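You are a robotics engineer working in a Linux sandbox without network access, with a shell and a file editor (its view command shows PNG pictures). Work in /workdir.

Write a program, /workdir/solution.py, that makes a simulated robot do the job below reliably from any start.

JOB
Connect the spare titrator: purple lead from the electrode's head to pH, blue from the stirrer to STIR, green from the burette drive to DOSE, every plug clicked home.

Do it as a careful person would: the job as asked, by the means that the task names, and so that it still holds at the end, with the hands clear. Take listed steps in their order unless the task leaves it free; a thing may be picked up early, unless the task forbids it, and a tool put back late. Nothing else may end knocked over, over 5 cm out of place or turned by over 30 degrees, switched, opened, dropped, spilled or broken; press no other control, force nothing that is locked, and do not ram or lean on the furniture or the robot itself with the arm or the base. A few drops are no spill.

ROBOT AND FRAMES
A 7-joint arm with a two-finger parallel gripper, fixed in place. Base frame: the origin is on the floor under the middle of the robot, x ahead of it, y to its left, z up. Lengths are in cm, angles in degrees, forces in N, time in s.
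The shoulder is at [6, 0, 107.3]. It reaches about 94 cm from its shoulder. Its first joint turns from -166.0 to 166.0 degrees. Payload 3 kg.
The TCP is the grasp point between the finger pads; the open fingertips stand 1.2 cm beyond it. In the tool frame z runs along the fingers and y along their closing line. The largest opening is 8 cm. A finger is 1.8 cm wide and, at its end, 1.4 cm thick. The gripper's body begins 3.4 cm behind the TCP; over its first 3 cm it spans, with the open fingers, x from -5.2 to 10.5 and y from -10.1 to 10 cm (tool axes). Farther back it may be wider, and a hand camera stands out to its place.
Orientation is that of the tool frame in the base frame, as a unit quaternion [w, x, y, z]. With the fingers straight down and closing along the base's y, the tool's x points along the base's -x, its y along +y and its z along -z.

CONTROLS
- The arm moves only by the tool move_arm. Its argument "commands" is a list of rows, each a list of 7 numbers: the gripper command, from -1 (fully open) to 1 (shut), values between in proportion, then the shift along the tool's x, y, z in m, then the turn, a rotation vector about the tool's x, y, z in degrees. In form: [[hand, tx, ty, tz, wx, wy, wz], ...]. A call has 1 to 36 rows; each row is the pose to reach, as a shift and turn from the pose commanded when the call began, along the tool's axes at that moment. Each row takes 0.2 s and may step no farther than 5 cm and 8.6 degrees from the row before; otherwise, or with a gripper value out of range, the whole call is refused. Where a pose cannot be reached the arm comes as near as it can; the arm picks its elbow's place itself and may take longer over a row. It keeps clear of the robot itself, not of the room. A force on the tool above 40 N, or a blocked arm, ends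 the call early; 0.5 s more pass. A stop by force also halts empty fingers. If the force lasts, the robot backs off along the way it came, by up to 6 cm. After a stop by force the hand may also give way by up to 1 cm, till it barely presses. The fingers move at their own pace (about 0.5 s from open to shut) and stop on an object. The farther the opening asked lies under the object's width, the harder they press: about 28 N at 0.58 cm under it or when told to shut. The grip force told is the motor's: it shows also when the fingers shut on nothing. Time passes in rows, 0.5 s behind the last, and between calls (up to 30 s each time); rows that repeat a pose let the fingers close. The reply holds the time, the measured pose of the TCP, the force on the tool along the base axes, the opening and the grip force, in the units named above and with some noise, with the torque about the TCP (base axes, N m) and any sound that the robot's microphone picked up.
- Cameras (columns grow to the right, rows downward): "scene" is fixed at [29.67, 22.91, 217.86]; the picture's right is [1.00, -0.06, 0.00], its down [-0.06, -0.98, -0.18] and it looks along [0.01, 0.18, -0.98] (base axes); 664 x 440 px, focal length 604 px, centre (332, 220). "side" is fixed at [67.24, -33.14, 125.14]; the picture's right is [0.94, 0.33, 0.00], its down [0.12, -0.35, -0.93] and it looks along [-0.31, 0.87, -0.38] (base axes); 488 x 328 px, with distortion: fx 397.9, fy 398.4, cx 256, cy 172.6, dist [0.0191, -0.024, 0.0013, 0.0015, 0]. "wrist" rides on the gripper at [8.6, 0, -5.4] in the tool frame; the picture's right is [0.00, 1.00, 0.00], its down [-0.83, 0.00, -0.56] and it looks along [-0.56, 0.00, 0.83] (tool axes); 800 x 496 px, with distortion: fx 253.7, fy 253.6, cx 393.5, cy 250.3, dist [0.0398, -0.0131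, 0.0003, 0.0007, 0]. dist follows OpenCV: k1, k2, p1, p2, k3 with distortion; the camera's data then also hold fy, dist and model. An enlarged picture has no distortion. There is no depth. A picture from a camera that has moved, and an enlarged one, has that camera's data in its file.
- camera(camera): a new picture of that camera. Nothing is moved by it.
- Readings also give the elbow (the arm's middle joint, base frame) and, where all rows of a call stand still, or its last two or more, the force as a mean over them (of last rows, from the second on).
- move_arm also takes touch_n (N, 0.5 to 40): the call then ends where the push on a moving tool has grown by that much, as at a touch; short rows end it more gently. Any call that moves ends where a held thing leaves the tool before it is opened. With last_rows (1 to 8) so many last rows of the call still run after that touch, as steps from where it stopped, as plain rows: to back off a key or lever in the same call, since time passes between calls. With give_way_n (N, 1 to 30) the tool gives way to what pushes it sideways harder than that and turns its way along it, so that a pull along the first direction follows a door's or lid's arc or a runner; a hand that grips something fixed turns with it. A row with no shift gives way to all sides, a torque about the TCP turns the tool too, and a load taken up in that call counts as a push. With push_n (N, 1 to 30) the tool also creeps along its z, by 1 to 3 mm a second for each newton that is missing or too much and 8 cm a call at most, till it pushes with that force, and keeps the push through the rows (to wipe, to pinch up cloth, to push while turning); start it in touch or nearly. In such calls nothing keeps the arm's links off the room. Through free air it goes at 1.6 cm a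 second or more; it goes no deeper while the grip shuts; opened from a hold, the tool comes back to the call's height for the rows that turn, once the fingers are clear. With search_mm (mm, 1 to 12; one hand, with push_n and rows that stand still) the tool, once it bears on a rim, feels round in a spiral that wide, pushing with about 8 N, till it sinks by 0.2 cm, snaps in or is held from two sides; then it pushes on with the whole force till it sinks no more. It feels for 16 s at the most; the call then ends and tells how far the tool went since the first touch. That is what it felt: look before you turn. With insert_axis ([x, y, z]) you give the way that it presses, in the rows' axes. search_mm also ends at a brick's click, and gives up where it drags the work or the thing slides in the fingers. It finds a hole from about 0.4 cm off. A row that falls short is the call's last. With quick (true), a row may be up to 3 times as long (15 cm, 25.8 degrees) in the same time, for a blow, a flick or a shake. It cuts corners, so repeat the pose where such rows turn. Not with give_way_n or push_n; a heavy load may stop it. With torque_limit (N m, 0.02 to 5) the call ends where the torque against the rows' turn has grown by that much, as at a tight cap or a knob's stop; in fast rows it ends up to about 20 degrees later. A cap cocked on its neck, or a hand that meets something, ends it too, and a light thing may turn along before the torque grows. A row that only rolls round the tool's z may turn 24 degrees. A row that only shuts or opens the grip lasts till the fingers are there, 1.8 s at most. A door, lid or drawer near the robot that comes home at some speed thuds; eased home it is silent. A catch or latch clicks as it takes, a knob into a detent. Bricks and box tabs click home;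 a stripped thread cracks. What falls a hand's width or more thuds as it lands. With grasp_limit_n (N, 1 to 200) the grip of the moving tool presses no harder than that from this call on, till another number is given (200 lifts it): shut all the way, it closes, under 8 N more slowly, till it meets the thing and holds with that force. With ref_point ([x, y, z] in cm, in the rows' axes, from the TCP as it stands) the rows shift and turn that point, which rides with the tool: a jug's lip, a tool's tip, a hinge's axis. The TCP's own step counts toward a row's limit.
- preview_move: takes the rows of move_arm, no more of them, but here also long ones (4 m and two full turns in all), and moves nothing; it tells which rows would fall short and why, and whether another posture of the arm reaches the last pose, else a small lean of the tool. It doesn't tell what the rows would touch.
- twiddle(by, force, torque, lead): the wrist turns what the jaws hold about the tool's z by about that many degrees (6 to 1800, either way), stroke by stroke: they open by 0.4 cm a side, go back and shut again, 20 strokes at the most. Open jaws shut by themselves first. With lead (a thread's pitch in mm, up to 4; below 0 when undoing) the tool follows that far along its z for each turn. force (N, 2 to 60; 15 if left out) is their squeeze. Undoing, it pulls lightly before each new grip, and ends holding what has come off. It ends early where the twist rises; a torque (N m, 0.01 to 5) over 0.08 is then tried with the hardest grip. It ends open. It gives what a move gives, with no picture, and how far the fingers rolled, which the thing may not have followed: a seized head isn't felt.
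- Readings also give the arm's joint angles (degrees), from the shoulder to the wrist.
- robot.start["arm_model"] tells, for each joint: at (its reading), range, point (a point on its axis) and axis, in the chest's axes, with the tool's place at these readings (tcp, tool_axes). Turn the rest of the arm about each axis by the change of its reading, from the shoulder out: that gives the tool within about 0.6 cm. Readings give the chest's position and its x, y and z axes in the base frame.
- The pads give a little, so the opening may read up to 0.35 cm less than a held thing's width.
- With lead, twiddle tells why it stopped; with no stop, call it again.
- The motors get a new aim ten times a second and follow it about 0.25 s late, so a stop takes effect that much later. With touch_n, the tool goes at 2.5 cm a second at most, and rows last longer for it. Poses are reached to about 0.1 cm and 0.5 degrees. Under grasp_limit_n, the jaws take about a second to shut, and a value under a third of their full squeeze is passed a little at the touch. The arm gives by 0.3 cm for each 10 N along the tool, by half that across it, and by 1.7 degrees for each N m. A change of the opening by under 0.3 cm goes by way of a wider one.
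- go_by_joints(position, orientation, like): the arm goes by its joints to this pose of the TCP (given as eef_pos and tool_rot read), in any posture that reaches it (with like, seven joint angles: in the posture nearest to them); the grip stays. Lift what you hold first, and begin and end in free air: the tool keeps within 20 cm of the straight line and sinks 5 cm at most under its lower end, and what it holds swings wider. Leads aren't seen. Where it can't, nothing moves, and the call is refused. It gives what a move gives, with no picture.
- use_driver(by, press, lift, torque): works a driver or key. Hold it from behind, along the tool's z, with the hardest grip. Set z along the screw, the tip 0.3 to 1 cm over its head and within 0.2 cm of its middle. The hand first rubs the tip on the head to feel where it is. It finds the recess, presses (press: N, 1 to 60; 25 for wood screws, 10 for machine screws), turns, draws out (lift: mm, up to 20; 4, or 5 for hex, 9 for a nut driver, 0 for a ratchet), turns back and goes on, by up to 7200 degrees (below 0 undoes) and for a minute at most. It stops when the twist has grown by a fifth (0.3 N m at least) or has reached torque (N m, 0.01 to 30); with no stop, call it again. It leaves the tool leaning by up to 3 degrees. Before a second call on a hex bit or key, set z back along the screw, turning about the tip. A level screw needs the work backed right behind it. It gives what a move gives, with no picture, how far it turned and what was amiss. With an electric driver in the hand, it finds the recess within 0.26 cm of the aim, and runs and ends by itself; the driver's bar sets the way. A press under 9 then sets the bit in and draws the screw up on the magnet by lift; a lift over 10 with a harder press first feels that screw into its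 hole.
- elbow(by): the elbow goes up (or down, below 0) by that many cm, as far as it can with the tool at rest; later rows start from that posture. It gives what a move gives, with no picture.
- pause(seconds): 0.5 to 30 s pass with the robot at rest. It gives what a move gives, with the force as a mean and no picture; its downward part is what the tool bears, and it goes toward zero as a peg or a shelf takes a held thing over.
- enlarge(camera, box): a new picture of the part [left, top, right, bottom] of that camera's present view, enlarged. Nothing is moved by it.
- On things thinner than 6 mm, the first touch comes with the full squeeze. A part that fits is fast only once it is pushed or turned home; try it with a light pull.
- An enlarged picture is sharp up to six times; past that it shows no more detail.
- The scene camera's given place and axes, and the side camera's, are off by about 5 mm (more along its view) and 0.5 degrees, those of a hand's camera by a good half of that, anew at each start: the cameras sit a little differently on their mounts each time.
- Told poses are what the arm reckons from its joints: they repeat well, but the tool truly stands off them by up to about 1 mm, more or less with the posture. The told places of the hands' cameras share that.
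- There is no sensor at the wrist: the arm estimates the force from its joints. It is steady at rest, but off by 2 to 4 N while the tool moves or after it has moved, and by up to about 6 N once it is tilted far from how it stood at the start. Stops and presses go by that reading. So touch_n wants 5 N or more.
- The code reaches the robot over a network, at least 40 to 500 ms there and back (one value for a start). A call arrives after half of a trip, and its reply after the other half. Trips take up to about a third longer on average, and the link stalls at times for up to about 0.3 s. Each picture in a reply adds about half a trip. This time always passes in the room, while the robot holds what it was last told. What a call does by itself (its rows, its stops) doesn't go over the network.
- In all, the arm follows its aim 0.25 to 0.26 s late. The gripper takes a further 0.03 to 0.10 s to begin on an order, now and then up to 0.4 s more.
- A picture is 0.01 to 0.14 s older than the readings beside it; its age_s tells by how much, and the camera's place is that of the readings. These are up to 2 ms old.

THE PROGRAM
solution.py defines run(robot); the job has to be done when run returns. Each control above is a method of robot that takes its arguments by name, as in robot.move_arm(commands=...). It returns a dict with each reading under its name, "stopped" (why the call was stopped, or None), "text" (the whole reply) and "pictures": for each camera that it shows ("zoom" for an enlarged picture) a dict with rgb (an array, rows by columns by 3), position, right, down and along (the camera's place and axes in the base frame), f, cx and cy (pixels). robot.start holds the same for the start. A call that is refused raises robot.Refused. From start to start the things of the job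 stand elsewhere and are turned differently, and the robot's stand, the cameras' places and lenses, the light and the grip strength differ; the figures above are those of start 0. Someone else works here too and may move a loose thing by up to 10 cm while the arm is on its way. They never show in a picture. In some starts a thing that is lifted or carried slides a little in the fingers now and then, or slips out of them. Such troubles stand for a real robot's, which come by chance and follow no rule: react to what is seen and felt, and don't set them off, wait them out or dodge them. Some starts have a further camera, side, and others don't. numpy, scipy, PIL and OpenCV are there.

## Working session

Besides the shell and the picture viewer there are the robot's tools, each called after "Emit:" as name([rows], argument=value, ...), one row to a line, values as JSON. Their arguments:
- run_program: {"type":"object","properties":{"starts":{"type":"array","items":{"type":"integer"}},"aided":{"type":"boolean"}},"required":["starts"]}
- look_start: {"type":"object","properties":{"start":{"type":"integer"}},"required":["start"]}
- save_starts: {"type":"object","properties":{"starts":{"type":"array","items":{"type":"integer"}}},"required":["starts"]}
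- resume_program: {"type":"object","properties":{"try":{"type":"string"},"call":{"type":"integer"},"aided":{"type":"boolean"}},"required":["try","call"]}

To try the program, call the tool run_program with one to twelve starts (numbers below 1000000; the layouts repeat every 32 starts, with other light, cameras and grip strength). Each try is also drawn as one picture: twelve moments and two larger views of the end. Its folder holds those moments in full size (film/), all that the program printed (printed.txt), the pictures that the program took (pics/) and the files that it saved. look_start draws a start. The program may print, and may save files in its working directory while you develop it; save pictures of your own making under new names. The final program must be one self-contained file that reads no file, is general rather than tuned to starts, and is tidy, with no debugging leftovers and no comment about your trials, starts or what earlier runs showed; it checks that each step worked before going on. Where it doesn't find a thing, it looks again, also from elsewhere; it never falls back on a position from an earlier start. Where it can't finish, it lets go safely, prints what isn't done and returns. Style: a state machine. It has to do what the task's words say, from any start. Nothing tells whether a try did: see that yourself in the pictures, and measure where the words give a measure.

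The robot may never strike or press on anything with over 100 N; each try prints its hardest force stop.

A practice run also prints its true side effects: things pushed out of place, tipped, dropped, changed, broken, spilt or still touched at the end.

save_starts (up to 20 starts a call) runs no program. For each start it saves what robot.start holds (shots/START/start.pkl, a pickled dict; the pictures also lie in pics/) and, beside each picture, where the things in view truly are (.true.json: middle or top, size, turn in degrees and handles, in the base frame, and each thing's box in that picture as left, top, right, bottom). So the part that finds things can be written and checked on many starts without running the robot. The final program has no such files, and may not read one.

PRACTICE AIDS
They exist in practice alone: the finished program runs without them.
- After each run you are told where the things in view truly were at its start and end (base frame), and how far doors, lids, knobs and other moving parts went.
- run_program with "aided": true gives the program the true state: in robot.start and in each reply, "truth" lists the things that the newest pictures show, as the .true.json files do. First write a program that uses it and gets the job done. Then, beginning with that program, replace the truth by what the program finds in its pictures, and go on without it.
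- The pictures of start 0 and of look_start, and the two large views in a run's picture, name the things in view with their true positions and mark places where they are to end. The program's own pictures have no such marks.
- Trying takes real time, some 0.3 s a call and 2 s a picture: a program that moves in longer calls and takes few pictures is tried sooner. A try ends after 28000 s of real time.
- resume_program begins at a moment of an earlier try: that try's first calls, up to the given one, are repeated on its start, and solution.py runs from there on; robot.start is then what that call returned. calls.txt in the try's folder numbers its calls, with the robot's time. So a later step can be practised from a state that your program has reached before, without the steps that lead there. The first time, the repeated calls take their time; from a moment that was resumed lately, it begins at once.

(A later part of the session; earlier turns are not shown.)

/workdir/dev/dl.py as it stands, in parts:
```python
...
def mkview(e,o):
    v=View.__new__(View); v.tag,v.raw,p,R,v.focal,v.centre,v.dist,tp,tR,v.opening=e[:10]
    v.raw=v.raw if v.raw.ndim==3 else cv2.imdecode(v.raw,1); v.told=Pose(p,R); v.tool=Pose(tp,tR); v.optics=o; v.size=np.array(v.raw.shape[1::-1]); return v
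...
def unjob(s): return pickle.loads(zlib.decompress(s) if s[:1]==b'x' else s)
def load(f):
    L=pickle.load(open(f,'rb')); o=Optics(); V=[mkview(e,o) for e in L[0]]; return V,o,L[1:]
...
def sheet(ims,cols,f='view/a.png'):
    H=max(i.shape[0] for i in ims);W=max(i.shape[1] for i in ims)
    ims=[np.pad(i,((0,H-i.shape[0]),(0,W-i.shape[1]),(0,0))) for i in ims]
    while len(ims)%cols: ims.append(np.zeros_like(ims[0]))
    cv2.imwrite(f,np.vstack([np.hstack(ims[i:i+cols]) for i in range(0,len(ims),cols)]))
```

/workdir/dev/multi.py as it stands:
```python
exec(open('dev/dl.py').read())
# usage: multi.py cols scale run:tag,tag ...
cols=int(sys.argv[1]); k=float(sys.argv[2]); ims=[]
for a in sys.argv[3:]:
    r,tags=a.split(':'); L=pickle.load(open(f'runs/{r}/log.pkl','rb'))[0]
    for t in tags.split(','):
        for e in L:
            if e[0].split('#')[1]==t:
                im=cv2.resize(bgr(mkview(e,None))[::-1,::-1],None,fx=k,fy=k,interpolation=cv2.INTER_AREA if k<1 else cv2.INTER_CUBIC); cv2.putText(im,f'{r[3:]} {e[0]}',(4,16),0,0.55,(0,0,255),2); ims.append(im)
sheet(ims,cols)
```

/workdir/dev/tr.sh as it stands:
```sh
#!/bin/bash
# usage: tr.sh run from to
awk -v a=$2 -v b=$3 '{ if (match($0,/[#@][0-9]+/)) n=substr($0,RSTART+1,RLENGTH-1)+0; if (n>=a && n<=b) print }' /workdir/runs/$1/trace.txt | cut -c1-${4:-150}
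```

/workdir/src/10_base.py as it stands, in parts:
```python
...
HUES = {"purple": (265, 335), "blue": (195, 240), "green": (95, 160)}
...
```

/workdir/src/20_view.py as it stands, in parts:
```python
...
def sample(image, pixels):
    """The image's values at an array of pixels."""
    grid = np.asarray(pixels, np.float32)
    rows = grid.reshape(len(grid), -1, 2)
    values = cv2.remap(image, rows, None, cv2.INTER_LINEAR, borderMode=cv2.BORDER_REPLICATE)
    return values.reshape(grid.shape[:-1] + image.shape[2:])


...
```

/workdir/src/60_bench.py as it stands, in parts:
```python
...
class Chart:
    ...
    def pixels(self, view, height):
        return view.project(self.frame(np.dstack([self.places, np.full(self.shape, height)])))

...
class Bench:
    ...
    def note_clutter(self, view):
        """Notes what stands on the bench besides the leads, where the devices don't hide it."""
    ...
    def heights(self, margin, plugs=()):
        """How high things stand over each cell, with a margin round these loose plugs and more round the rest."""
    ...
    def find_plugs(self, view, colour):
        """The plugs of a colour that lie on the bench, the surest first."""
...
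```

Emit:
run_program(starts=[70,72,73,74,75,76,77,78])

```text
start 70: the program ran to its end; ended at 257 s after 175 calls; force stops 1, the hardest at 40 N; side effects: none; picture: runs/031_start70/film.png
truly, at the start (base frame, cm): green lead middle [41.4, 43.3, 74.3]; green plug middle [25.2, 58.9, 74.6], turned 46.0 degrees; green plug middle [57.3, 27.5, 74.6], turned -134.0 degrees; blue lead middle [36.3, 54.9, 74.3]; blue plug middle [18.8, 69.3, 74.7], turned 50.0 degrees; blue plug middle [53.6, 40.1, 74.7], turned -130.0 degrees; purple lead middle [49.3, 46.8, 74.3]; purple plug middle [31.4, 63.5, 74.7], turned 46.0 degrees; purple plug middle [66.9, 29.8, 74.7], turned -134.0 degrees
truly, at the end (base frame, cm): green lead middle [48.6, 38.1, 75.4]; green plug middle [32.1, 51.8, 74.6], turned 44.0 degrees; green plug middle [67.4, 36.9, 79.0], turned -45.0 degrees; blue lead middle [36.0, 53.6, 77.0]; blue plug middle [35.7, 68.9, 79.0], turned 135.0 degrees; blue plug middle [51.6, 53.0, 79.0], turned 135.0 degrees; purple lead middle [40.7, 66.3, 85.7]; purple plug middle [40.5, 73.7, 94.5], turned -32.0 degrees; purple plug middle [47.9, 56.4, 78.9], turned -45.0 degrees; green case middle [74.5, 13.6, 74.8], turned -51.0 degrees; tin middle [80.5, 19.7, 74.8], turned -30.0 degrees
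truly, parts that move: mailer left inner wall turns from 90 (shut) to 0 (open) degrees: 0 at the start, 0 to 0 on the way, 0 at the end; mailer left wall top turns from 90 (shut) to 0 (open) degrees: 0 at the start, 0 to 0 on the way, 0 at the end; mailer left outer wall turns from 90 (shut) to 0 (open) degrees: 0 at the start, 0 to 0 on the way, 0 at the end; mailer left back ear turns from 90 (shut) to 0 (open) degrees: 0 at the start, 0 to 0 on the way, 0 at the end
Not done: the green lead isn't home in DOSE.
 | pH@15 rakp@17(#20 limit at 40 N) OK | head@41 OK | rrer@65 OK | STIR@84 OK | rive@104 OK | DOSE@124 loc | DOSE@134 loc ins che che che che che ins | DOSE@154 loc | DOSE@164 loc ins fin cpu 27 MB 426 plugged [1, 1, 1, 1, 1, 0]

start 72: the program ran to its end; ended at 330 s after 232 calls; force stops 0; side effects: none; picture: runs/031_start72/film.png
truly, at the start (base frame, cm): green lead middle [32.1, 23.1, 74.3]; green plug middle [17.3, 39.9, 74.6], turned 41.0 degrees; green plug middle [46.6, 5.9, 74.6], turned -139.0 degrees; blue lead middle [32.8, 42.2, 74.3]; blue plug middle [17.8, 59.3, 74.7], turned 41.0 degrees; blue plug middle [47.4, 24.9, 74.7], turned -139.0 degrees; purple lead middle [34.5, 29.3, 74.3]; purple plug middle [18.1, 47.4, 74.7], turned 41.0 degrees; purple plug middle [50.5, 10.8, 74.7], turned -139.0 degrees; square titrant bottle middle [7.6, 62.1, 78.4], turned -45.0 degrees; head thumb nut middle [0.9, 56.8, 74.8], turned -45.0 degrees; vent filter middle [13.4, 68.8, 76.8], turned -45.0 degrees; head thumb nut middle [-3.3, 61.0, 74.8], turned -45.0 degrees
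truly, at the end (base frame, cm): green lead middle [41.3, 20.3, 76.4]; green plug middle [44.4, 31.6, 79.0], turned -45.0 degrees; green plug middle [56.8, 19.3, 79.0], turned -45.0 degrees; blue lead middle [28.3, 34.4, 76.5]; blue plug middle [25.1, 51.3, 79.0], turned -45.0 degrees; blue plug middle [41.0, 35.3, 79.0], turned -44.0 degrees; purple lead middle [29.8, 46.1, 84.5]; purple plug middle [29.9, 56.1, 94.5], turned -98.0 degrees; purple plug middle [37.3, 38.7, 78.9], turned -45.0 degrees; green case middle [63.9, -4.0, 74.8], turned -51.0 degrees; tin middle [69.9, 2.0, 74.8], turned -30.0 degrees
truly, parts that move: mailer left inner wall turns from 90 (shut) to 0 (open) degrees: 0 at the start, 0 to 0 on the way, 0 at the end; mailer left wall top turns from 90 (shut) to 0 (open) degrees: 0 at the start, 0 to 0 on the way, 0 at the end; mailer left outer wall turns from 90 (shut) to 0 (open) degrees: 0 at the start, 0 to 0 on the way, 0 at the end; mailer left front ear turns from 90 (shut) to 0 (open) degrees: -0 at the start, -0 to -0 on the way, -0 at the end; mailer left back ear turns from 90 (shut) to 0 (open) degrees: 0 at the start, 0 to 0 on the way, 0 at the end
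 | pH@15 OK | head@35 loc mea(#38 short;#39 short;JOINTS) gra layp@47 OK | rrer@75 rakb@77(#80 short) rakb@83(#86 touch;#87 short) rakb@90 rakb@97 OK | STIR@122 mvb@131 OK | rive@156 OK | DOSE@176 loc mea(#179 short;#180 short;JOINTS) gra car aim INS rel che ins che che che che regp@211 ins(#215 touch) rel che END cpu 31 MB 425 plugged [1, 1, 1, 1, 1, 1]

start 73: the program ran to its end; ended at 412 s after 246 calls; force stops 0; side effects: none; picture: runs/031_start73/film.png
truly, at the start (base frame, cm): green lead middle [43.1, 52.2, 74.3]; green plug middle [26.5, 67.3, 74.6], turned 45.0 degrees; green plug middle [59.9, 37.4, 74.6], turned -133.0 degrees; blue lead middle [46.3, 42.3, 74.3]; blue plug middle [26.8, 54.0, 74.7], turned 54.0 degrees; blue plug middle [65.5, 30.1, 74.7], turned -123.0 degrees; purple lead middle [45.0, 41.8, 74.4]; purple plug middle [30.1, 61.0, 74.7], turned 44.0 degrees; purple plug middle [60.4, 22.9, 74.7], turned -133.0 degrees
truly, at the end (base frame, cm): green lead middle [48.3, 34.7, 76.3]; green plug middle [51.4, 45.8, 79.0], turned -45.0 degrees; green plug middle [63.8, 33.4, 79.0], turned -45.0 degrees; blue lead middle [35.0, 48.7, 76.4]; blue plug middle [32.2, 65.4, 79.0], turned -45.0 degrees; blue plug middle [48.1, 49.5, 79.0], turned -44.0 degrees; purple lead middle [35.3, 58.8, 85.4]; purple plug middle [37.0, 70.2, 94.5], turned 89.0 degrees; purple plug middle [44.3, 52.9, 78.9], turned -48.0 degrees; green case middle [70.9, 10.1, 74.8], turned -51.0 degrees; tin middle [76.9, 16.1, 74.8], turned -30.0 degrees
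truly, parts that move: mailer left inner wall turns from 90 (shut) to 0 (open) degrees: 0 at the start, 0 to 0 on the way, 0 at the end; mailer left wall top turns from 90 (shut) to 0 (open) degrees: 0 at the start, 0 to 0 on the way, 0 at the end; mailer left outer wall turns from 90 (shut) to 0 (open) degrees: 0 at the start, 0 to 0 on the way, 0 at the end; mailer left back ear turns from 90 (shut) to 0 (open) degrees: 0 at the start, 0 to 0 on the way, 0 at the end; mailer left front ear turns from 90 (shut) to 0 (open) degrees: -0 at the start, -0 to -0 on the way, -0 at the end
 | pH@15 OK | head@35 mvp@44 loc(thud) towp@60 loc towp@69 OK | rrer@101 OK | STIR@120 mvb@129 loc mea gra car aim ins(#149 touch;#150 touch;snap) rel che | rive@154 rakg@156 mvg@170(#174 touch) OK | DOSE@196 mvg@205 OK END cpu 33 MB 427 plugged [1, 1, 1, 1, 1, 1]

start 74: the program ran to its end; ended at 294 s after 197 calls; force stops 0; side effects: none; picture: runs/031_start74/film.png
truly, at the start (base frame, cm): green lead middle [49.7, 3.9, 74.3]; green plug middle [47.7, 26.3, 74.6], turned 5.0 degrees; green plug middle [51.3, -18.5, 74.6], turned -175.0 degrees; blue lead middle [55.4, 18.9, 74.3]; blue plug middle [55.1, 41.5, 74.7], turned 0.0 degrees; blue plug middle [55.3, -3.8, 74.7], turned -180.0 degrees; purple lead middle [59.1, 7.3, 74.3]; purple plug middle [58.1, 31.8, 74.7], turned 2.0 degrees; purple plug middle [59.5, -17.1, 74.7], turned -178.0 degrees
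truly, at the end (base frame, cm): green lead middle [53.6, 0.3, 76.4]; green plug middle [63.7, 6.0, 79.0], turned -90.0 degrees; green plug middle [63.7, -11.5, 79.0], turned -90.0 degrees; blue lead middle [54.2, 19.5, 76.4]; blue plug middle [64.0, 33.4, 79.0], turned -89.0 degrees; blue plug middle [64.0, 11.0, 79.0], turned -90.0 degrees; purple lead middle [65.3, 27.6, 85.9]; purple plug middle [70.8, 33.5, 94.5], turned -105.0 degrees; purple plug middle [63.8, 16.0, 79.0], turned -90.0 degrees; green case middle [52.3, -33.0, 74.8], turned -96.0 degrees; tin middle [60.8, -33.0, 74.8], turned -75.0 degrees
truly, parts that move: mailer left inner wall turns from 90 (shut) to 0 (open) degrees: 0 at the start, 0 to 0 on the way, 0 at the end; mailer left lid wing turns from 90 (shut) to 0 (open) degrees: 0 at the start, 0 to 0 on the way, 0 at the end; mailer left wall top turns from 90 (shut) to 0 (open) degrees: 0 at the start, 0 to 0 on the way, 0 at the end; mailer left outer wall turns from 90 (shut) to 0 (open) degrees: 0 at the start, 0 to 0 on the way, 0 at the end; mailer left back ear turns from 90 (shut) to 0 (open) degrees: 0 at the start, 0 to 0 on the way, 0 at the end
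 | pH@15 mvp@25 OK | head@50 mvp@59 OK | rrer@91 mvb@100 OK | STIR@125 OK | rive@144 OK | DOSE@164 OK END cpu 26 MB 426 plugged [1, 1, 1, 1, 1, 1]

start 75: the program ran to its end; ended at 320 s after 212 calls; force stops 0; side effects: none; picture: runs/031_start75/film.png
truly, at the start (base frame, cm): green lead middle [44.3, 1.4, 74.3]; green plug middle [42.8, 23.8, 74.6], turned 3.0 degrees; green plug middle [45.3, -21.1, 74.6], turned -177.0 degrees; blue lead middle [55.0, 12.0, 74.3]; blue plug middle [61.0, 33.8, 74.7], turned -16.0 degrees; blue plug middle [48.5, -9.8, 74.7], turned 164.0 degrees; purple lead middle [55.8, -2.6, 74.3]; purple plug middle [57.3, 21.9, 74.7], turned -3.0 degrees; purple plug middle [53.9, -27.0, 74.7], turned 176.0 degrees
truly, at the end (base frame, cm): green lead middle [48.6, -9.8, 76.3]; green plug middle [58.7, -4.0, 79.0], turned -90.0 degrees; green plug middle [58.7, -21.5, 79.0], turned -90.0 degrees; blue lead middle [49.3, 9.2, 76.6]; blue plug middle [59.0, 23.5, 79.0], turned -90.0 degrees; blue plug middle [59.0, 1.0, 79.0], turned -90.0 degrees; purple lead middle [58.5, 17.0, 84.4]; purple plug middle [65.7, 23.4, 94.6], turned 40.0 degrees; purple plug middle [58.8, 6.0, 79.0], turned -91.0 degrees; green case middle [47.3, -43.0, 74.8], turned -96.0 degrees; tin middle [55.8, -43.0, 74.8], turned -75.0 degrees
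truly, parts that move: mailer left inner wall turns from 90 (shut) to 0 (open) degrees: 0 at the start, 0 to 0 on the way, 0 at the end; mailer left wall top turns from 90 (shut) to 0 (open) degrees: 0 at the start, 0 to 0 on the way, 0 at the end; mailer left outer wall turns from 90 (shut) to 0 (open) degrees: 0 at the start, 0 to 0 on the way, 0 at the end; mailer left back ear turns from 90 (shut) to 0 (open) degrees: 0 at the start, 0 to 0 on the way, 0 at the end
 | pH@15 rakp@17 OK | head@42 mvp@51 loc mea gra car aim ins(#72 touch;feel;snap) rel che | rrer@78 rakb@80 rakb@87 rakb@94 OK | STIR@119 OK | rive@139 OK | DOSE@159 OK ins che che che che regp@191 ins(#195 touch) rel che END cpu 28 MB 426 plugged [1, 1, 1, 1, 1, 1]

start 76: the program ran to its end; ended at 302 s after 185 calls; force stops 0; side effects: none; picture: runs/031_start76/film.png
truly, at the start (base frame, cm): green lead middle [43.5, 34.4, 74.3]; green plug middle [28.1, 50.7, 74.6], turned 43.0 degrees; green plug middle [58.5, 17.7, 74.6], turned -137.0 degrees; blue lead middle [39.6, 54.6, 74.3]; blue plug middle [20.7, 67.0, 74.7], turned 56.0 degrees; blue plug middle [58.4, 41.8, 74.7], turned -124.0 degrees; purple lead middle [45.8, 40.5, 74.3]; purple plug middle [29.9, 59.1, 74.7], turned 40.0 degrees; purple plug middle [61.3, 21.6, 74.7], turned -140.0 degrees; head thumb nut middle [8.0, 70.9, 74.8], turned -45.0 degrees; square titrant bottle middle [14.7, 76.2, 78.4], turned -45.0 degrees; head thumb nut middle [3.7, 75.2, 74.8], turned -45.0 degrees
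truly, at the end (base frame, cm): green lead middle [48.3, 34.5, 76.3]; green plug middle [51.4, 45.8, 79.0], turned -45.0 degrees; green plug middle [63.8, 33.4, 79.0], turned -45.0 degrees; blue lead middle [35.2, 48.6, 76.5]; blue plug middle [32.2, 65.4, 79.0], turned -45.0 degrees; blue plug middle [48.1, 49.5, 79.0], turned -44.0 degrees; purple lead middle [37.1, 62.3, 85.8]; purple plug middle [37.0, 70.2, 94.5], turned -35.0 degrees; purple plug middle [44.4, 52.9, 79.0], turned -45.0 degrees; green case middle [70.9, 10.1, 74.8], turned -51.0 degrees; tin middle [76.9, 16.1, 74.8], turned -30.0 degrees
truly, parts that move: mailer left inner wall turns from 90 (shut) to 0 (open) degrees: 0 at the start, 0 to 0 on the way, 0 at the end; mailer left wall top turns from 90 (shut) to 0 (open) degrees: 0 at the start, 0 to 0 on the way, 0 at the end; mailer left outer wall turns from 90 (shut) to 0 (open) degrees: 0 at the start, 0 to 0 on the way, 0 at the end; mailer left back ear turns from 90 (shut) to 0 (open) degrees: 0 at the start, 0 to 0 on the way, 0 at the end; mailer left front ear turns from 90 (shut) to 0 (open) degrees: -0 at the start, -0 to -0 on the way, -0 at the end
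 | pH@15 OK | head@34 mvp@43 OK | rrer@71 mvb@80 OK | STIR@106 rakb@108 OK | rive@132 OK | DOSE@152 OK END cpu 25 MB 426 plugged [1, 1, 1, 1, 1, 1]

start 77: the program ran to its end; ended at 265 s after 186 calls; force stops 0; side effects: none; picture: runs/031_start77/film.png
truly, at the start (base frame, cm): green lead middle [39.9, 38.3, 74.3]; green plug middle [22.8, 52.8, 74.6], turned 49.0 degrees; green plug middle [56.9, 23.6, 74.6], turned -131.0 degrees; blue lead middle [31.9, 48.0, 74.3]; blue plug middle [13.3, 61.0, 74.7], turned 54.0 degrees; blue plug middle [50.1, 34.4, 74.7], turned -126.0 degrees; purple lead middle [38.4, 53.3, 74.3]; purple plug middle [19.1, 68.2, 74.7], turned 52.0 degrees; purple plug middle [57.5, 38.0, 74.7], turned -128.0 degrees; white flask middle [65.6, 3.6, 74.9], turned -37.0 degrees
truly, at the end (base frame, cm): green lead middle [48.3, 34.5, 76.4]; green plug middle [51.4, 45.8, 79.0], turned -45.0 degrees; green plug middle [63.8, 33.4, 79.0], turned -45.0 degrees; blue lead middle [35.4, 48.5, 76.7]; blue plug middle [32.2, 65.4, 79.0], turned -44.0 degrees; blue plug middle [48.1, 49.5, 79.0], turned -45.0 degrees; purple lead middle [37.3, 60.7, 86.5]; purple plug middle [37.0, 70.2, 94.5], turned 172.0 degrees; purple plug middle [44.4, 52.9, 78.9], turned -45.0 degrees; green case middle [70.9, 10.1, 74.8], turned -51.0 degrees; tin middle [76.9, 16.1, 74.8], turned -30.0 degrees
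truly, parts that move: mailer left inner wall turns from 90 (shut) to 0 (open) degrees: 0 at the start, 0 to 0 on the way, 0 at the end; mailer left wall top turns from 90 (shut) to 0 (open) degrees: 0 at the start, 0 to 0 on the way, 0 at the end; mailer left outer wall turns from 90 (shut) to 0 (open) degrees: 0 at the start, 0 to 0 on the way, 0 at the end; mailer left front ear turns from 90 (shut) to 0 (open) degrees: -0 at the start, -0 to -0 on the way, -0 at the end; mailer left back ear turns from 90 (shut) to 0 (open) degrees: 0 at the start, 0 to 0 on the way, 0 at the end
 | pH@15 mvb@24 rakp@32 mvp@46 OK | head@72 OK | rrer@94 OK | STIR@114 OK | rive@133 OK | DOSE@153 OK END cpu 29 MB 425 plugged [1, 1, 1, 1, 1, 1]

start 78: the program ran to its end; ended at 397 s after 286 calls; force stops 0; side effects: none; picture: runs/031_start78/film.png
truly, at the start (base frame, cm): green lead middle [44.5, 5.8, 74.3]; green plug middle [42.3, 27.8, 74.6], turned 16.0 degrees; green plug middle [42.7, -16.5, 74.6], turned 174.0 degrees; blue lead middle [48.6, 22.0, 74.4]; blue plug middle [48.9, 44.4, 74.7], turned 9.0 degrees; blue plug middle [46.5, -0.5, 74.7], turned -178.0 degrees; purple lead middle [51.7, 13.8, 74.3]; purple plug middle [46.1, 37.6, 74.7], turned 15.0 degrees; purple plug middle [56.3, -10.2, 74.7], turned -168.0 degrees; tin middle [55.8, -33.0, 74.8], turned -75.0 degrees; green case middle [47.3, -33.0, 74.8], turned -96.0 degrees
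truly, at the end (base frame, cm): green lead middle [47.4, -2.9, 76.5]; green plug middle [58.8, 6.0, 79.0], turned -90.0 degrees; green plug middle [58.7, -11.5, 79.0], turned -90.0 degrees; blue lead middle [51.2, 24.7, 77.3]; blue plug middle [59.0, 11.0, 79.0], turned 90.0 degrees; blue plug middle [59.0, 33.5, 79.0], turned 90.0 degrees; purple lead middle [58.5, 27.5, 83.8]; purple plug middle [65.8, 33.4, 94.5], turned -156.0 degrees; purple plug middle [58.8, 16.0, 78.9], turned -89.0 degrees; green case middle [47.3, -33.0, 74.8], turned -96.0 degrees; tin middle [55.8, -33.0, 74.8], turned -75.0 degrees
truly, parts that move: mailer left inner wall turns from 90 (shut) to 0 (open) degrees: 0 at the start, 0 to 0 on the way, 0 at the end; mailer left wall top turns from 90 (shut) to 0 (open) degrees: 0 at the start, 0 to 0 on the way, 0 at the end; mailer left outer wall turns from 90 (shut) to 0 (open) degrees: 0 at the start, 0 to 0 on the way, 0 at the end; mailer left front ear turns from 90 (shut) to 0 (open) degrees: -0 at the start, -0 to -0 on the way, -0 at the end; mailer left back ear turns from 90 (shut) to 0 (open) degrees: 0 at the start, 0 to 0 on the way, 0 at the end
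 | pH@15 mvp@24 OK | head@50 OK(#70 short;JOINTS) | rrer@74 loc towb@78 mvg@94 OK | STIR@119 rakb@121 rakb@130 rakb@137 rakb@144 rakb@151(#154 touch) rakb@157(pop) mvb@171 OK che che che | pH@209 OK | rive@229 OK | DOSE@249 OK END cpu 38 MB 426 plugged [1, 1, 1, 1, 1, 1]
```

```bash
cd /workdir; dev/tr.sh 031_start70 120 136 130 ; python3 dev/multi.py 3 0.6 031_start70:106,126,128,130,132,134
```

```text
   #120 t185 move 1 u-22.62 v2.67 z5.94 h0 F [-3, 0, 0] w 1.62 [10, 47, 19, 105, -24, 7, -2]   
release @120 the burette drive 
   #121 t186 move 2 u-22.65 v2.60 z6.02 h0 F [0, -1, 1] w 3.22 [10, 47, 19, 105, -24, 7, -1]   
   #122 t188 move 2 u-22.56 v3.09 z11.49 h0 F [-1, 0, 2] w 3.22 [7, 40, 23, 109, -22, 11, -3]   
choose @122 the burette drive 
check @122 the burette drive 
   #123 t190 move 7 u-31.46 v3.97 z27.02 h0 F [2, -1, 0] w 3.22 [4, 37, 27, 78, -17, 69, -13]   
     refit_socket [-0.02, -0.07, -0.07] [0.0, 0.0, 0.0]
     fit_seated_plug green [-0.01, -0.0, -0.02] [1.8, -0.2, 0.1]
choose @124 the burette drive 
locate @124 DOSE 
   #125 t193 move 6 u-14.07 v9.97 z26.99 h0 F [1, -1, 0] w 3.22 [7, 18, 33, 108, -12, 58, -1]   
   #127 t195 move 2 u-8.99 v9.98 z27.04 h-0 F [1, -1, 0] w 3.22 [10, 17, 34, 109, -11, 57, 4]   
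   #129 t197 move 4 u-26.00 v9.94 z26.95 h-0 F [0, 1, 0] w 3.22 [-1, 23, 31, 100, -13, 60, -11]   
   #131 t200 move 8 u8.98 v10.09 z26.84 h-0 F [1, -1, -1] w 3.22 [23, 21, 39, 105, -16, 59, 23]   
   #133 t203 move 6 u28.02 v10.11 z27.05 h-0 F [1, -1, 0] w 3.22 [43, 35, 40, 86, -24, 67, 42]   
choose @134 DOSE 
locate @134 DOSE 
   #135 t205 move 4 u14.04 v9.89 z27.04 h0 F [1, 0, 1] w 3.22 [27, 24, 40, 102, -17, 60, 28]   
```

View /workdir/view/a.png

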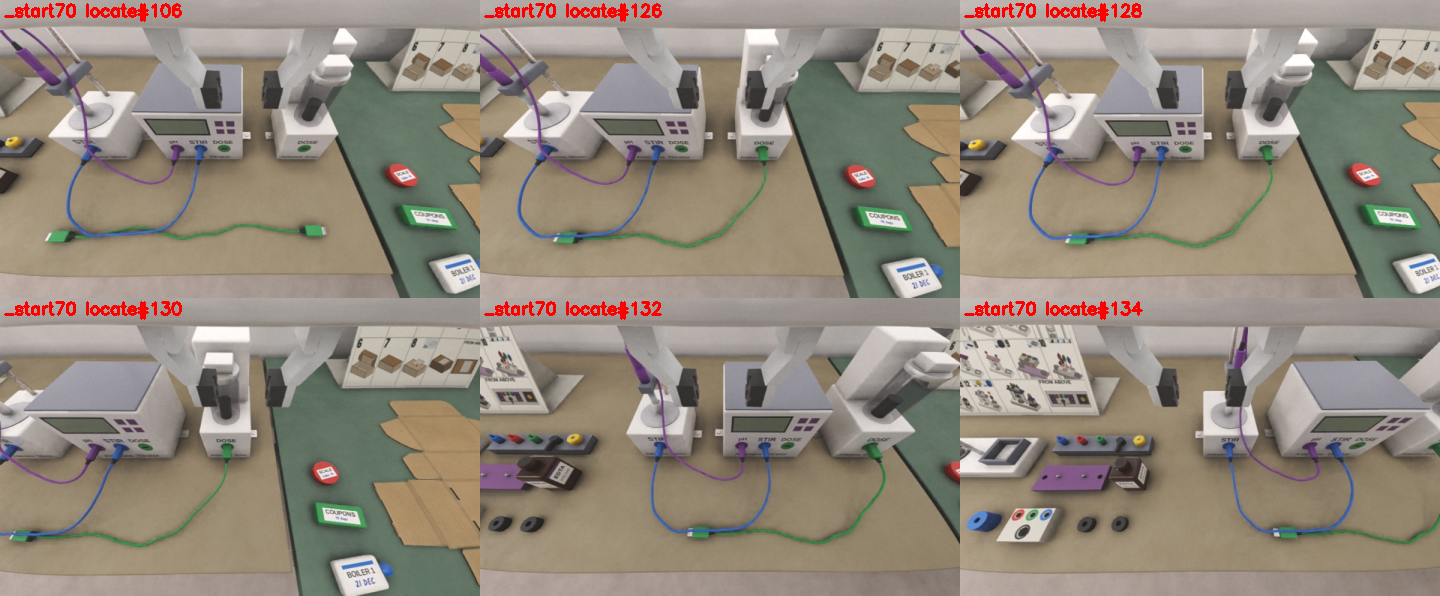

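```bash
cd /workdir; dev/tr.sh 031_start73 35 84 120 | cut -c1-105 | grep -v "refit\|fit_held"; python3 dev/multi.py 3 0.6 031_start73:37,52,60,69,78,103
```

```text
choose @35 pH 
locate @35 the electrode's head 
   #36 t56 move 2 u-3.99 v10.04 z26.99 h-0 F [2, 2, 0] w 2.77 [27, 6, 20, 121, -3, 53, 4]   
measure @37 the electrode's head purple u20.32 v9.22 z0.64 h104
   #38 t60 move 11 u18.89 v8.91 z19.58 h74 F [2, 0, 0] w 3.19 [36, 24, 33, 113, -12, 45, -44]   
     fit_lying_plug u20.24 v9.26 z0.65 h104 dip 0.1 seen 0.94
grasp @39 the electrode's head 
   #40 t62 move 6 u18.56 v9.87 z4.07 h74 F [-2, 1, -1] w 3.19 [26, 45, 37, 122, -9, 10, -59]   
     fit_lying_plug u20.19 v9.25 z0.75 h104 dip 0.2 seen 0.94
   #42 t64 move 1 u18.49 v8.73 z2.82 h74 F [0, 1, -2] w 3.19 [28, 48, 35, 119, -9, 9, -59]   
   #43 t66 move 7 u18.58 v8.90 z1.61 h74 F [0, 0, 0] w 3.19 [28, 49, 34, 118, -9, 8, -59]   
   #44 t68 move 2 u18.57 v8.90 z1.60 h74 F [0, 0, 0] w 1.29 [28, 49, 35, 118, -10, 9, -60]   
lay_down @44 the electrode's head 
     plan_spot purple u20.19 v9.25 z0.75 h104 -> u14.23 v14.88 z0.65 h90
   #45 t69 move 2 u18.51 v8.92 z3.52 h74 F [-1, 1, -4] w 1.29 [27, 47, 36, 119, -9, 10, -59]   
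   #46 t70 move 3 u12.27 v15.05 z3.48 h90 F [-1, 4, -3] w 1.29 [8, 45, 45, 131, -16, 15, -76]   
   #47 t72 move 1 u12.05 v14.84 z2.73 h90 F [-1, 2, -2] w 1.29 [10, 46, 44, 130, -16, 15, -76]   
   #48 t74 move 7 u12.17 v14.91 z1.58 h90 F [-2, 1, -2] w 1.29 [11, 47, 43, 129, -17, 14, -75]   
   #49 t75 move 2 u12.17 v14.91 z1.58 h90 F [-2, 1, -2] w 2.77 [11, 47, 43, 129, -17, 14, -75]   
   #50 t77 move 4 u12.16 v15.05 z6.58 h90 F [-1, 0, -3] w 2.77 [5, 41, 50, 132, -14, 19, -75]   
locate @50 the electrode's head 
   #51 t81 move 16 u12.16 v10.01 z26.96 h0 F [-1, -1, -4] w 2.77 [13, 16, 52, 114, -15, 56, 27]   
   #53 t83 move 2 u8.98 v9.97 z27.10 h0 F [-1, 1, -2] w 2.77 [10, 14, 52, 116, -13, 56, 23]   
   #55 t86 move 6 u27.92 v9.90 z26.96 h-0 F [-1, -1, -1] w 2.77 [35, 30, 48, 98, -24, 64, 46]   
   #57 t90 move 10 u-8.90 v10.00 z26.78 h-0 F [-2, 3, -2] w 2.77 [-4, 9, 47, 120, -8, 54, 2]   
   #59 t94 move 4 u-25.86 v9.94 z27.04 h-0 F [-1, 2, -1] w 2.77 [-14, 16, 41, 112, -12, 57, -12] thud  
     plan_rake plug u-29.90 v8.93 z0.65 h-29 -> NONE
     plan_rake plug u-29.90 v8.93 z0.65 h-29 -> NONE
     plan_tow plug u-29.90 v8.93 z0.65 h-29 -> u-25.44 v16.74 z1.46 h-37 => u-21.96 v15.45 z1.46 h-37
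tow @60 the electrode's head purple u-29.90 v8.93 z0.65 h-29
     plan_tow plug u-29.90 v8.93 z0.65 h-29 -> u-25.44 v16.74 z1.46 h-37 => u-21.96 v15.45 z1.46 h-37
   #61 t99 move 9 u-25.63 v17.83 z4.00 h-36 F [0, 3, -1] w 1.6 [4, 29, 13, 134, -42, 11, 47]   
   #62 t100 move 1 u-25.51 v16.73 z2.61 h-36 F [-1, 2, 1] w 1.6 [6, 32, 11, 131, -43, 11, 48]   
   #63 t102 move 7 u-25.41 v16.70 z1.50 h-37 F [1, 2, -1] w 1.6 [8, 33, 9, 130, -44, 9, 51]   
   #64 t103 move 2 u-25.41 v16.70 z1.51 h-37 F [1, 2, -1] w 0.3 [8, 33, 9, 130, -44, 9, 51]   
   #65 t105 move 6 u-21.92 v15.45 z1.79 h-36 F [-1, -1, 0] w 0.3 [11, 33, 11, 130, -46, 11, 55]   
   #66 t107 move 2 u-21.94 v15.48 z1.78 h-36 F [-1, -1, -1] w 1.6 [11, 33, 11, 130, -46, 11, 55]   
   #67 t108 move 2 u-21.95 v15.61 z6.70 h-36 F [0, 0, 1] w 1.6 [5, 26, 18, 134, -39, 15, 49]   
locate @67 the electrode's head 
   #68 t111 move 10 u-13.99 v9.91 z27.05 h0 F [-1, 1, -1] w 1.6 [-2, 9, 40, 118, -7, 55, -4]   
     plan_rake plug u-26.95 v8.02 z0.65 h-31 -> NONE
     plan_rake plug u-26.95 v8.02 z0.65 h-31 -> NONE
     plan_tow plug u-26.95 v8.02 z0.65 h-31 -> u-24.10 v12.72 z1.46 h-31 => u-20.47 v15.45 z1.46 h-31
tow @69 the electrode's head purple u-26.95 v8.02 z0.65 h-31
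     plan_tow plug u-26.95 v8.02 z0.65 h-31 -> u-24.10 v12.72 z1.46 h-31 => u-20.47 v15.45 z1.46 h-31
   #70 t116 move 9 u-24.01 v13.68 z3.90 h-31 F [0, 1, -1] w 1.6 [8, 32, 13, 128, -37, 13, 40]   
   #71 t116 move 1 u-24.11 v12.73 z2.68 h-31 F [-1, 1, 0] w 1.6 [9, 35, 13, 126, -37, 13, 40]   
   #72 t119 move 7 u-24.10 v12.69 z1.49 h-31 F [-1, 0, 0] w 1.6 [11, 36, 11, 125, -38, 12, 42]   
   #73 t120 move 2 u-24.10 v12.70 z1.49 h-31 F [-1, 0, 1] w 0.27 [11, 36, 11, 125, -38, 12, 42]   
   #74 t122 move 7 u-20.52 v15.44 z1.76 h-31 F [-1, 1, -1] w 0.27 [15, 32, 8, 132, -40, 8, 47]   
   #75 t124 move 2 u-20.50 v15.44 z1.76 h-31 F [-1, 1, -1] w 1.56 [15, 32, 8, 132, -40, 8, 47]   
   #76 t125 move 2 u-20.54 v15.53 z6.69 h-31 F [0, 0, -4] w 1.56 [9, 25, 15, 135, -35, 13, 41]   
locate @76 the electrode's head 
   #77 t128 move 8 u-13.92 v9.97 z27.03 h-0 F [-1, 0, 0] w 1.56 [2, 9, 36, 119, -6, 54, -4]   
measure @78 the electrode's head purple u-23.10 v10.76 z0.65 h-25
   #79 t131 move 5 u-22.52 v12.09 z19.69 h-25 F [-3, 2, -1] w 1.86 [0, 13, 28, 126, -11, 38, 14]   
     fit_lying_plug u-23.04 v10.82 z0.66 h-25 dip -0.1 seen 0.92
grasp @80 the electrode's head 
   #81 t134 move 4 u-21.94 v14.24 z3.96 h-25 F [1, 0, -1] w 1.86 [48, 36, -29, 134, -50, -17, 59]   
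     fit_lying_plug u-23.03 v10.84 z0.70 h-25 dip -0.0 seen 0.98
   #83 t136 move 1 u-21.93 v13.22 z2.75 h-25 F [1, 2, -1] w 1.86 [49, 39, -29, 132, -48, -18, 59]   
   #84 t140 move 7 u-21.90 v13.22 z1.60 h-25 F [1, 0, -3] w 1.86 [50, 41, -29, 131, -46, -20, 59]   
```

View /workdir/view/a.png

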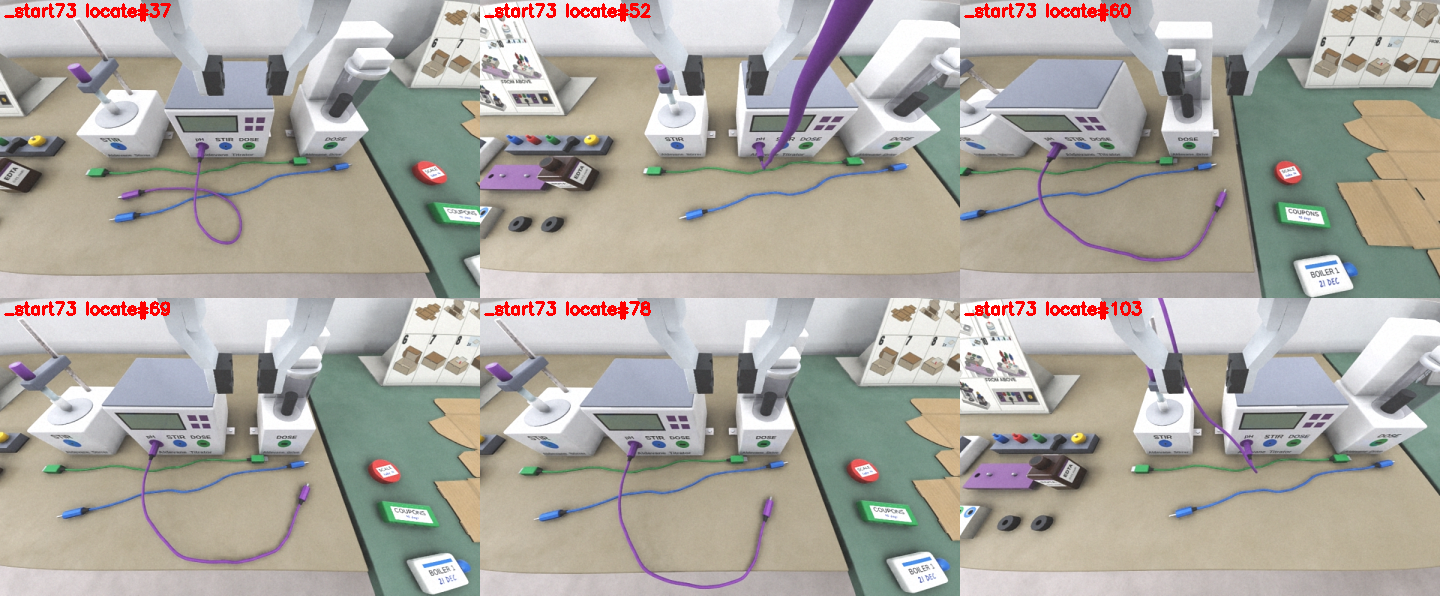

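```bash
cd /workdir; cat > dev/t_chart.py <<'EOF'
exec(open('dev/dl.py').read())
# usage: t_chart.py run:call ...  the chart after the locate picture taken at that call
ims=[]
for arg in sys.argv[1:]:
    r,c=arg.split(':'); c=int(c); d=glob.glob(f'runs/{r}')[0]; S=pickle.load(open(d+'/states.pkl','rb')); L=pickle.load(open(d+'/log.pkl','rb'))[0]
    k=max(k for k in S if k<=c); job=unjob(S[k][0]); b=job.bench
    V=[mkview(e,job.arm.optics) for e in L if e[0].startswith('locate') and min(k,c-1)<int(e[0].split('#')[1])<=c]
    for v in V: b.note_clutter(v)
    plugs=[p for col in HUES for p in b.find_plugs(v,col)]
    im=sample(v.raw,b.chart.pixels(v,0.0))[:,:,::-1].copy(); h=b.heights(0.3,plugs)
    im[h>0]=im[h>0]*0.6+np.array([0,0,100]); im[b.clutter]=(0,0,255); im[~b.top]//=2
    ims.append(np.ascontiguousarray(im[::-1,::-1]))
sheet(ims,2)
EOF
python3 dev/t_chart.py 031_start73:60 031_start73:69 031_start78:78 031_start78:121; cp view/a.png view/b.png;  dev/tr.sh 031_start78 74 210 130 | grep -v "^   #\|refit\|fit_held" | cut -c1-120| head -50; python3 dev/multi.py 3 0.55 031_start78:76,78,87,121,130,137,144,151,157
```

```text
choose @74 the electrode's head 
locate @74 the stirrer 
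     plan_rake plug u11.94 v-7.38 z0.64 h-10 -> NONE
     plan_rake plug u11.94 v-7.38 z0.64 h-10 -> NONE
     plan_tow plug u11.94 v-7.38 z0.64 h-10 -> u16.81 v5.58 z1.46 h-20 => u19.27 v12.13 z1.46 h-20
tow @78 the stirrer blue u11.94 v-7.38 z0.64 h-10
     plan_tow plug u11.94 v-7.38 z0.64 h-10 -> u16.81 v5.58 z1.46 h-20 => u19.27 v12.13 z1.46 h-20
locate @85 the stirrer 
measure @87 the stirrer green u18.61 v18.75 z0.65 h104
     fit_lying_plug u18.62 v18.74 z0.65 h104 dip -0.0 seen 0.76
grasp @89 the stirrer 
     fit_lying_plug u18.64 v18.72 z0.64 h103 dip -0.4 seen 0.84
lay_down @94 the stirrer 
     plan_spot green u18.64 v18.72 z0.64 h103 -> u18.68 v16.38 z0.65 h90
locate @100 the stirrer 
measure @102 the stirrer blue u12.20 v20.14 z0.65 h-83
     fit_lying_plug u12.12 v20.10 z0.66 h-83 dip -0.1 seen 0.53
grasp @104 the stirrer 
     fit_lying_plug u12.11 v20.14 z0.66 h-83 dip -0.2 seen 0.94
carry @109 the stirrer 
aim @110 the stirrer 
insert @113 the stirrer 
release @115 the stirrer 
choose @117 the stirrer 
check @117 the stirrer 
     fit_seated_plug blue [0.02, 0.01, 0.01] [5.7, 0.0, 0.1]
choose @119 the stirrer 
locate @119 STIR 
     plan_rake plug u9.97 v-0.48 z0.64 h-55 -> op 3.0 u28.64 v4.93 z1.51 h0 => u28.64 v12.93 z1.51 h0
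rake @121 STIR blue u9.97 v-0.48 z0.64 h-55
     plan_rake plug u9.97 v-0.48 z0.64 h-55 -> op 3.0 u28.64 v4.93 z1.51 h0 => u28.64 v12.93 z1.51 h0
locate @126 STIR 
     plan_rake plug u10.07 v0.06 z0.65 h-61 -> op 0.0 u26.88 v3.92 z1.51 h-15 => u26.88 v12.92 z1.51 h-15
rake @130 STIR blue u10.07 v0.06 z0.65 h-61
     plan_rake plug u10.07 v0.06 z0.65 h-61 -> op 0.0 u26.88 v3.92 z1.51 h-15 => u26.88 v12.92 z1.51 h-15
locate @135 STIR 
     plan_rake plug u10.07 v0.20 z0.65 h-60 -> op 7.6 u22.20 v5.07 z1.51 h0 => u22.20 v13.07 z1.51 h0
rake @137 STIR blue u10.07 v0.20 z0.65 h-60
     plan_rake plug u10.07 v0.20 z0.65 h-60 -> op 7.6 u22.20 v5.07 z1.51 h0 => u22.20 v13.07 z1.51 h0
locate @142 STIR 
     plan_rake plug u9.68 v3.18 z0.65 h-73 -> op 0.0 u18.42 v4.04 z1.51 h15 => u18.42 v9.04 z1.51 h15
rake @144 STIR blue u9.68 v3.18 z0.65 h-73
     plan_rake plug u9.68 v3.18 z0.65 h-73 -> op 0.0 u18.42 v4.04 z1.51 h15 => u18.42 v9.04 z1.51 h15
locate @149 STIR 
     plan_rake plug u10.36 v3.58 z0.65 h-71 -> op 3.0 u14.85 v4.92 z1.51 h0 => u14.85 v9.92 z1.51 h0
rake @151 STIR blue u10.36 v3.58 z0.65 h-71
     plan_rake plug u10.36 v3.58 z0.65 h-71 -> op 3.0 u14.85 v4.92 z1.51 h0 => u14.85 v9.92 z1.51 h0
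locate @155 STIR 
     plan_rake plug u10.45 v3.52 z0.65 h-70 -> op 7.6 u12.61 v4.91 z1.51 h0 => u12.61 v9.91 z1.51 h0
rake @157 STIR blue u10.45 v3.52 z0.65 h-70
```

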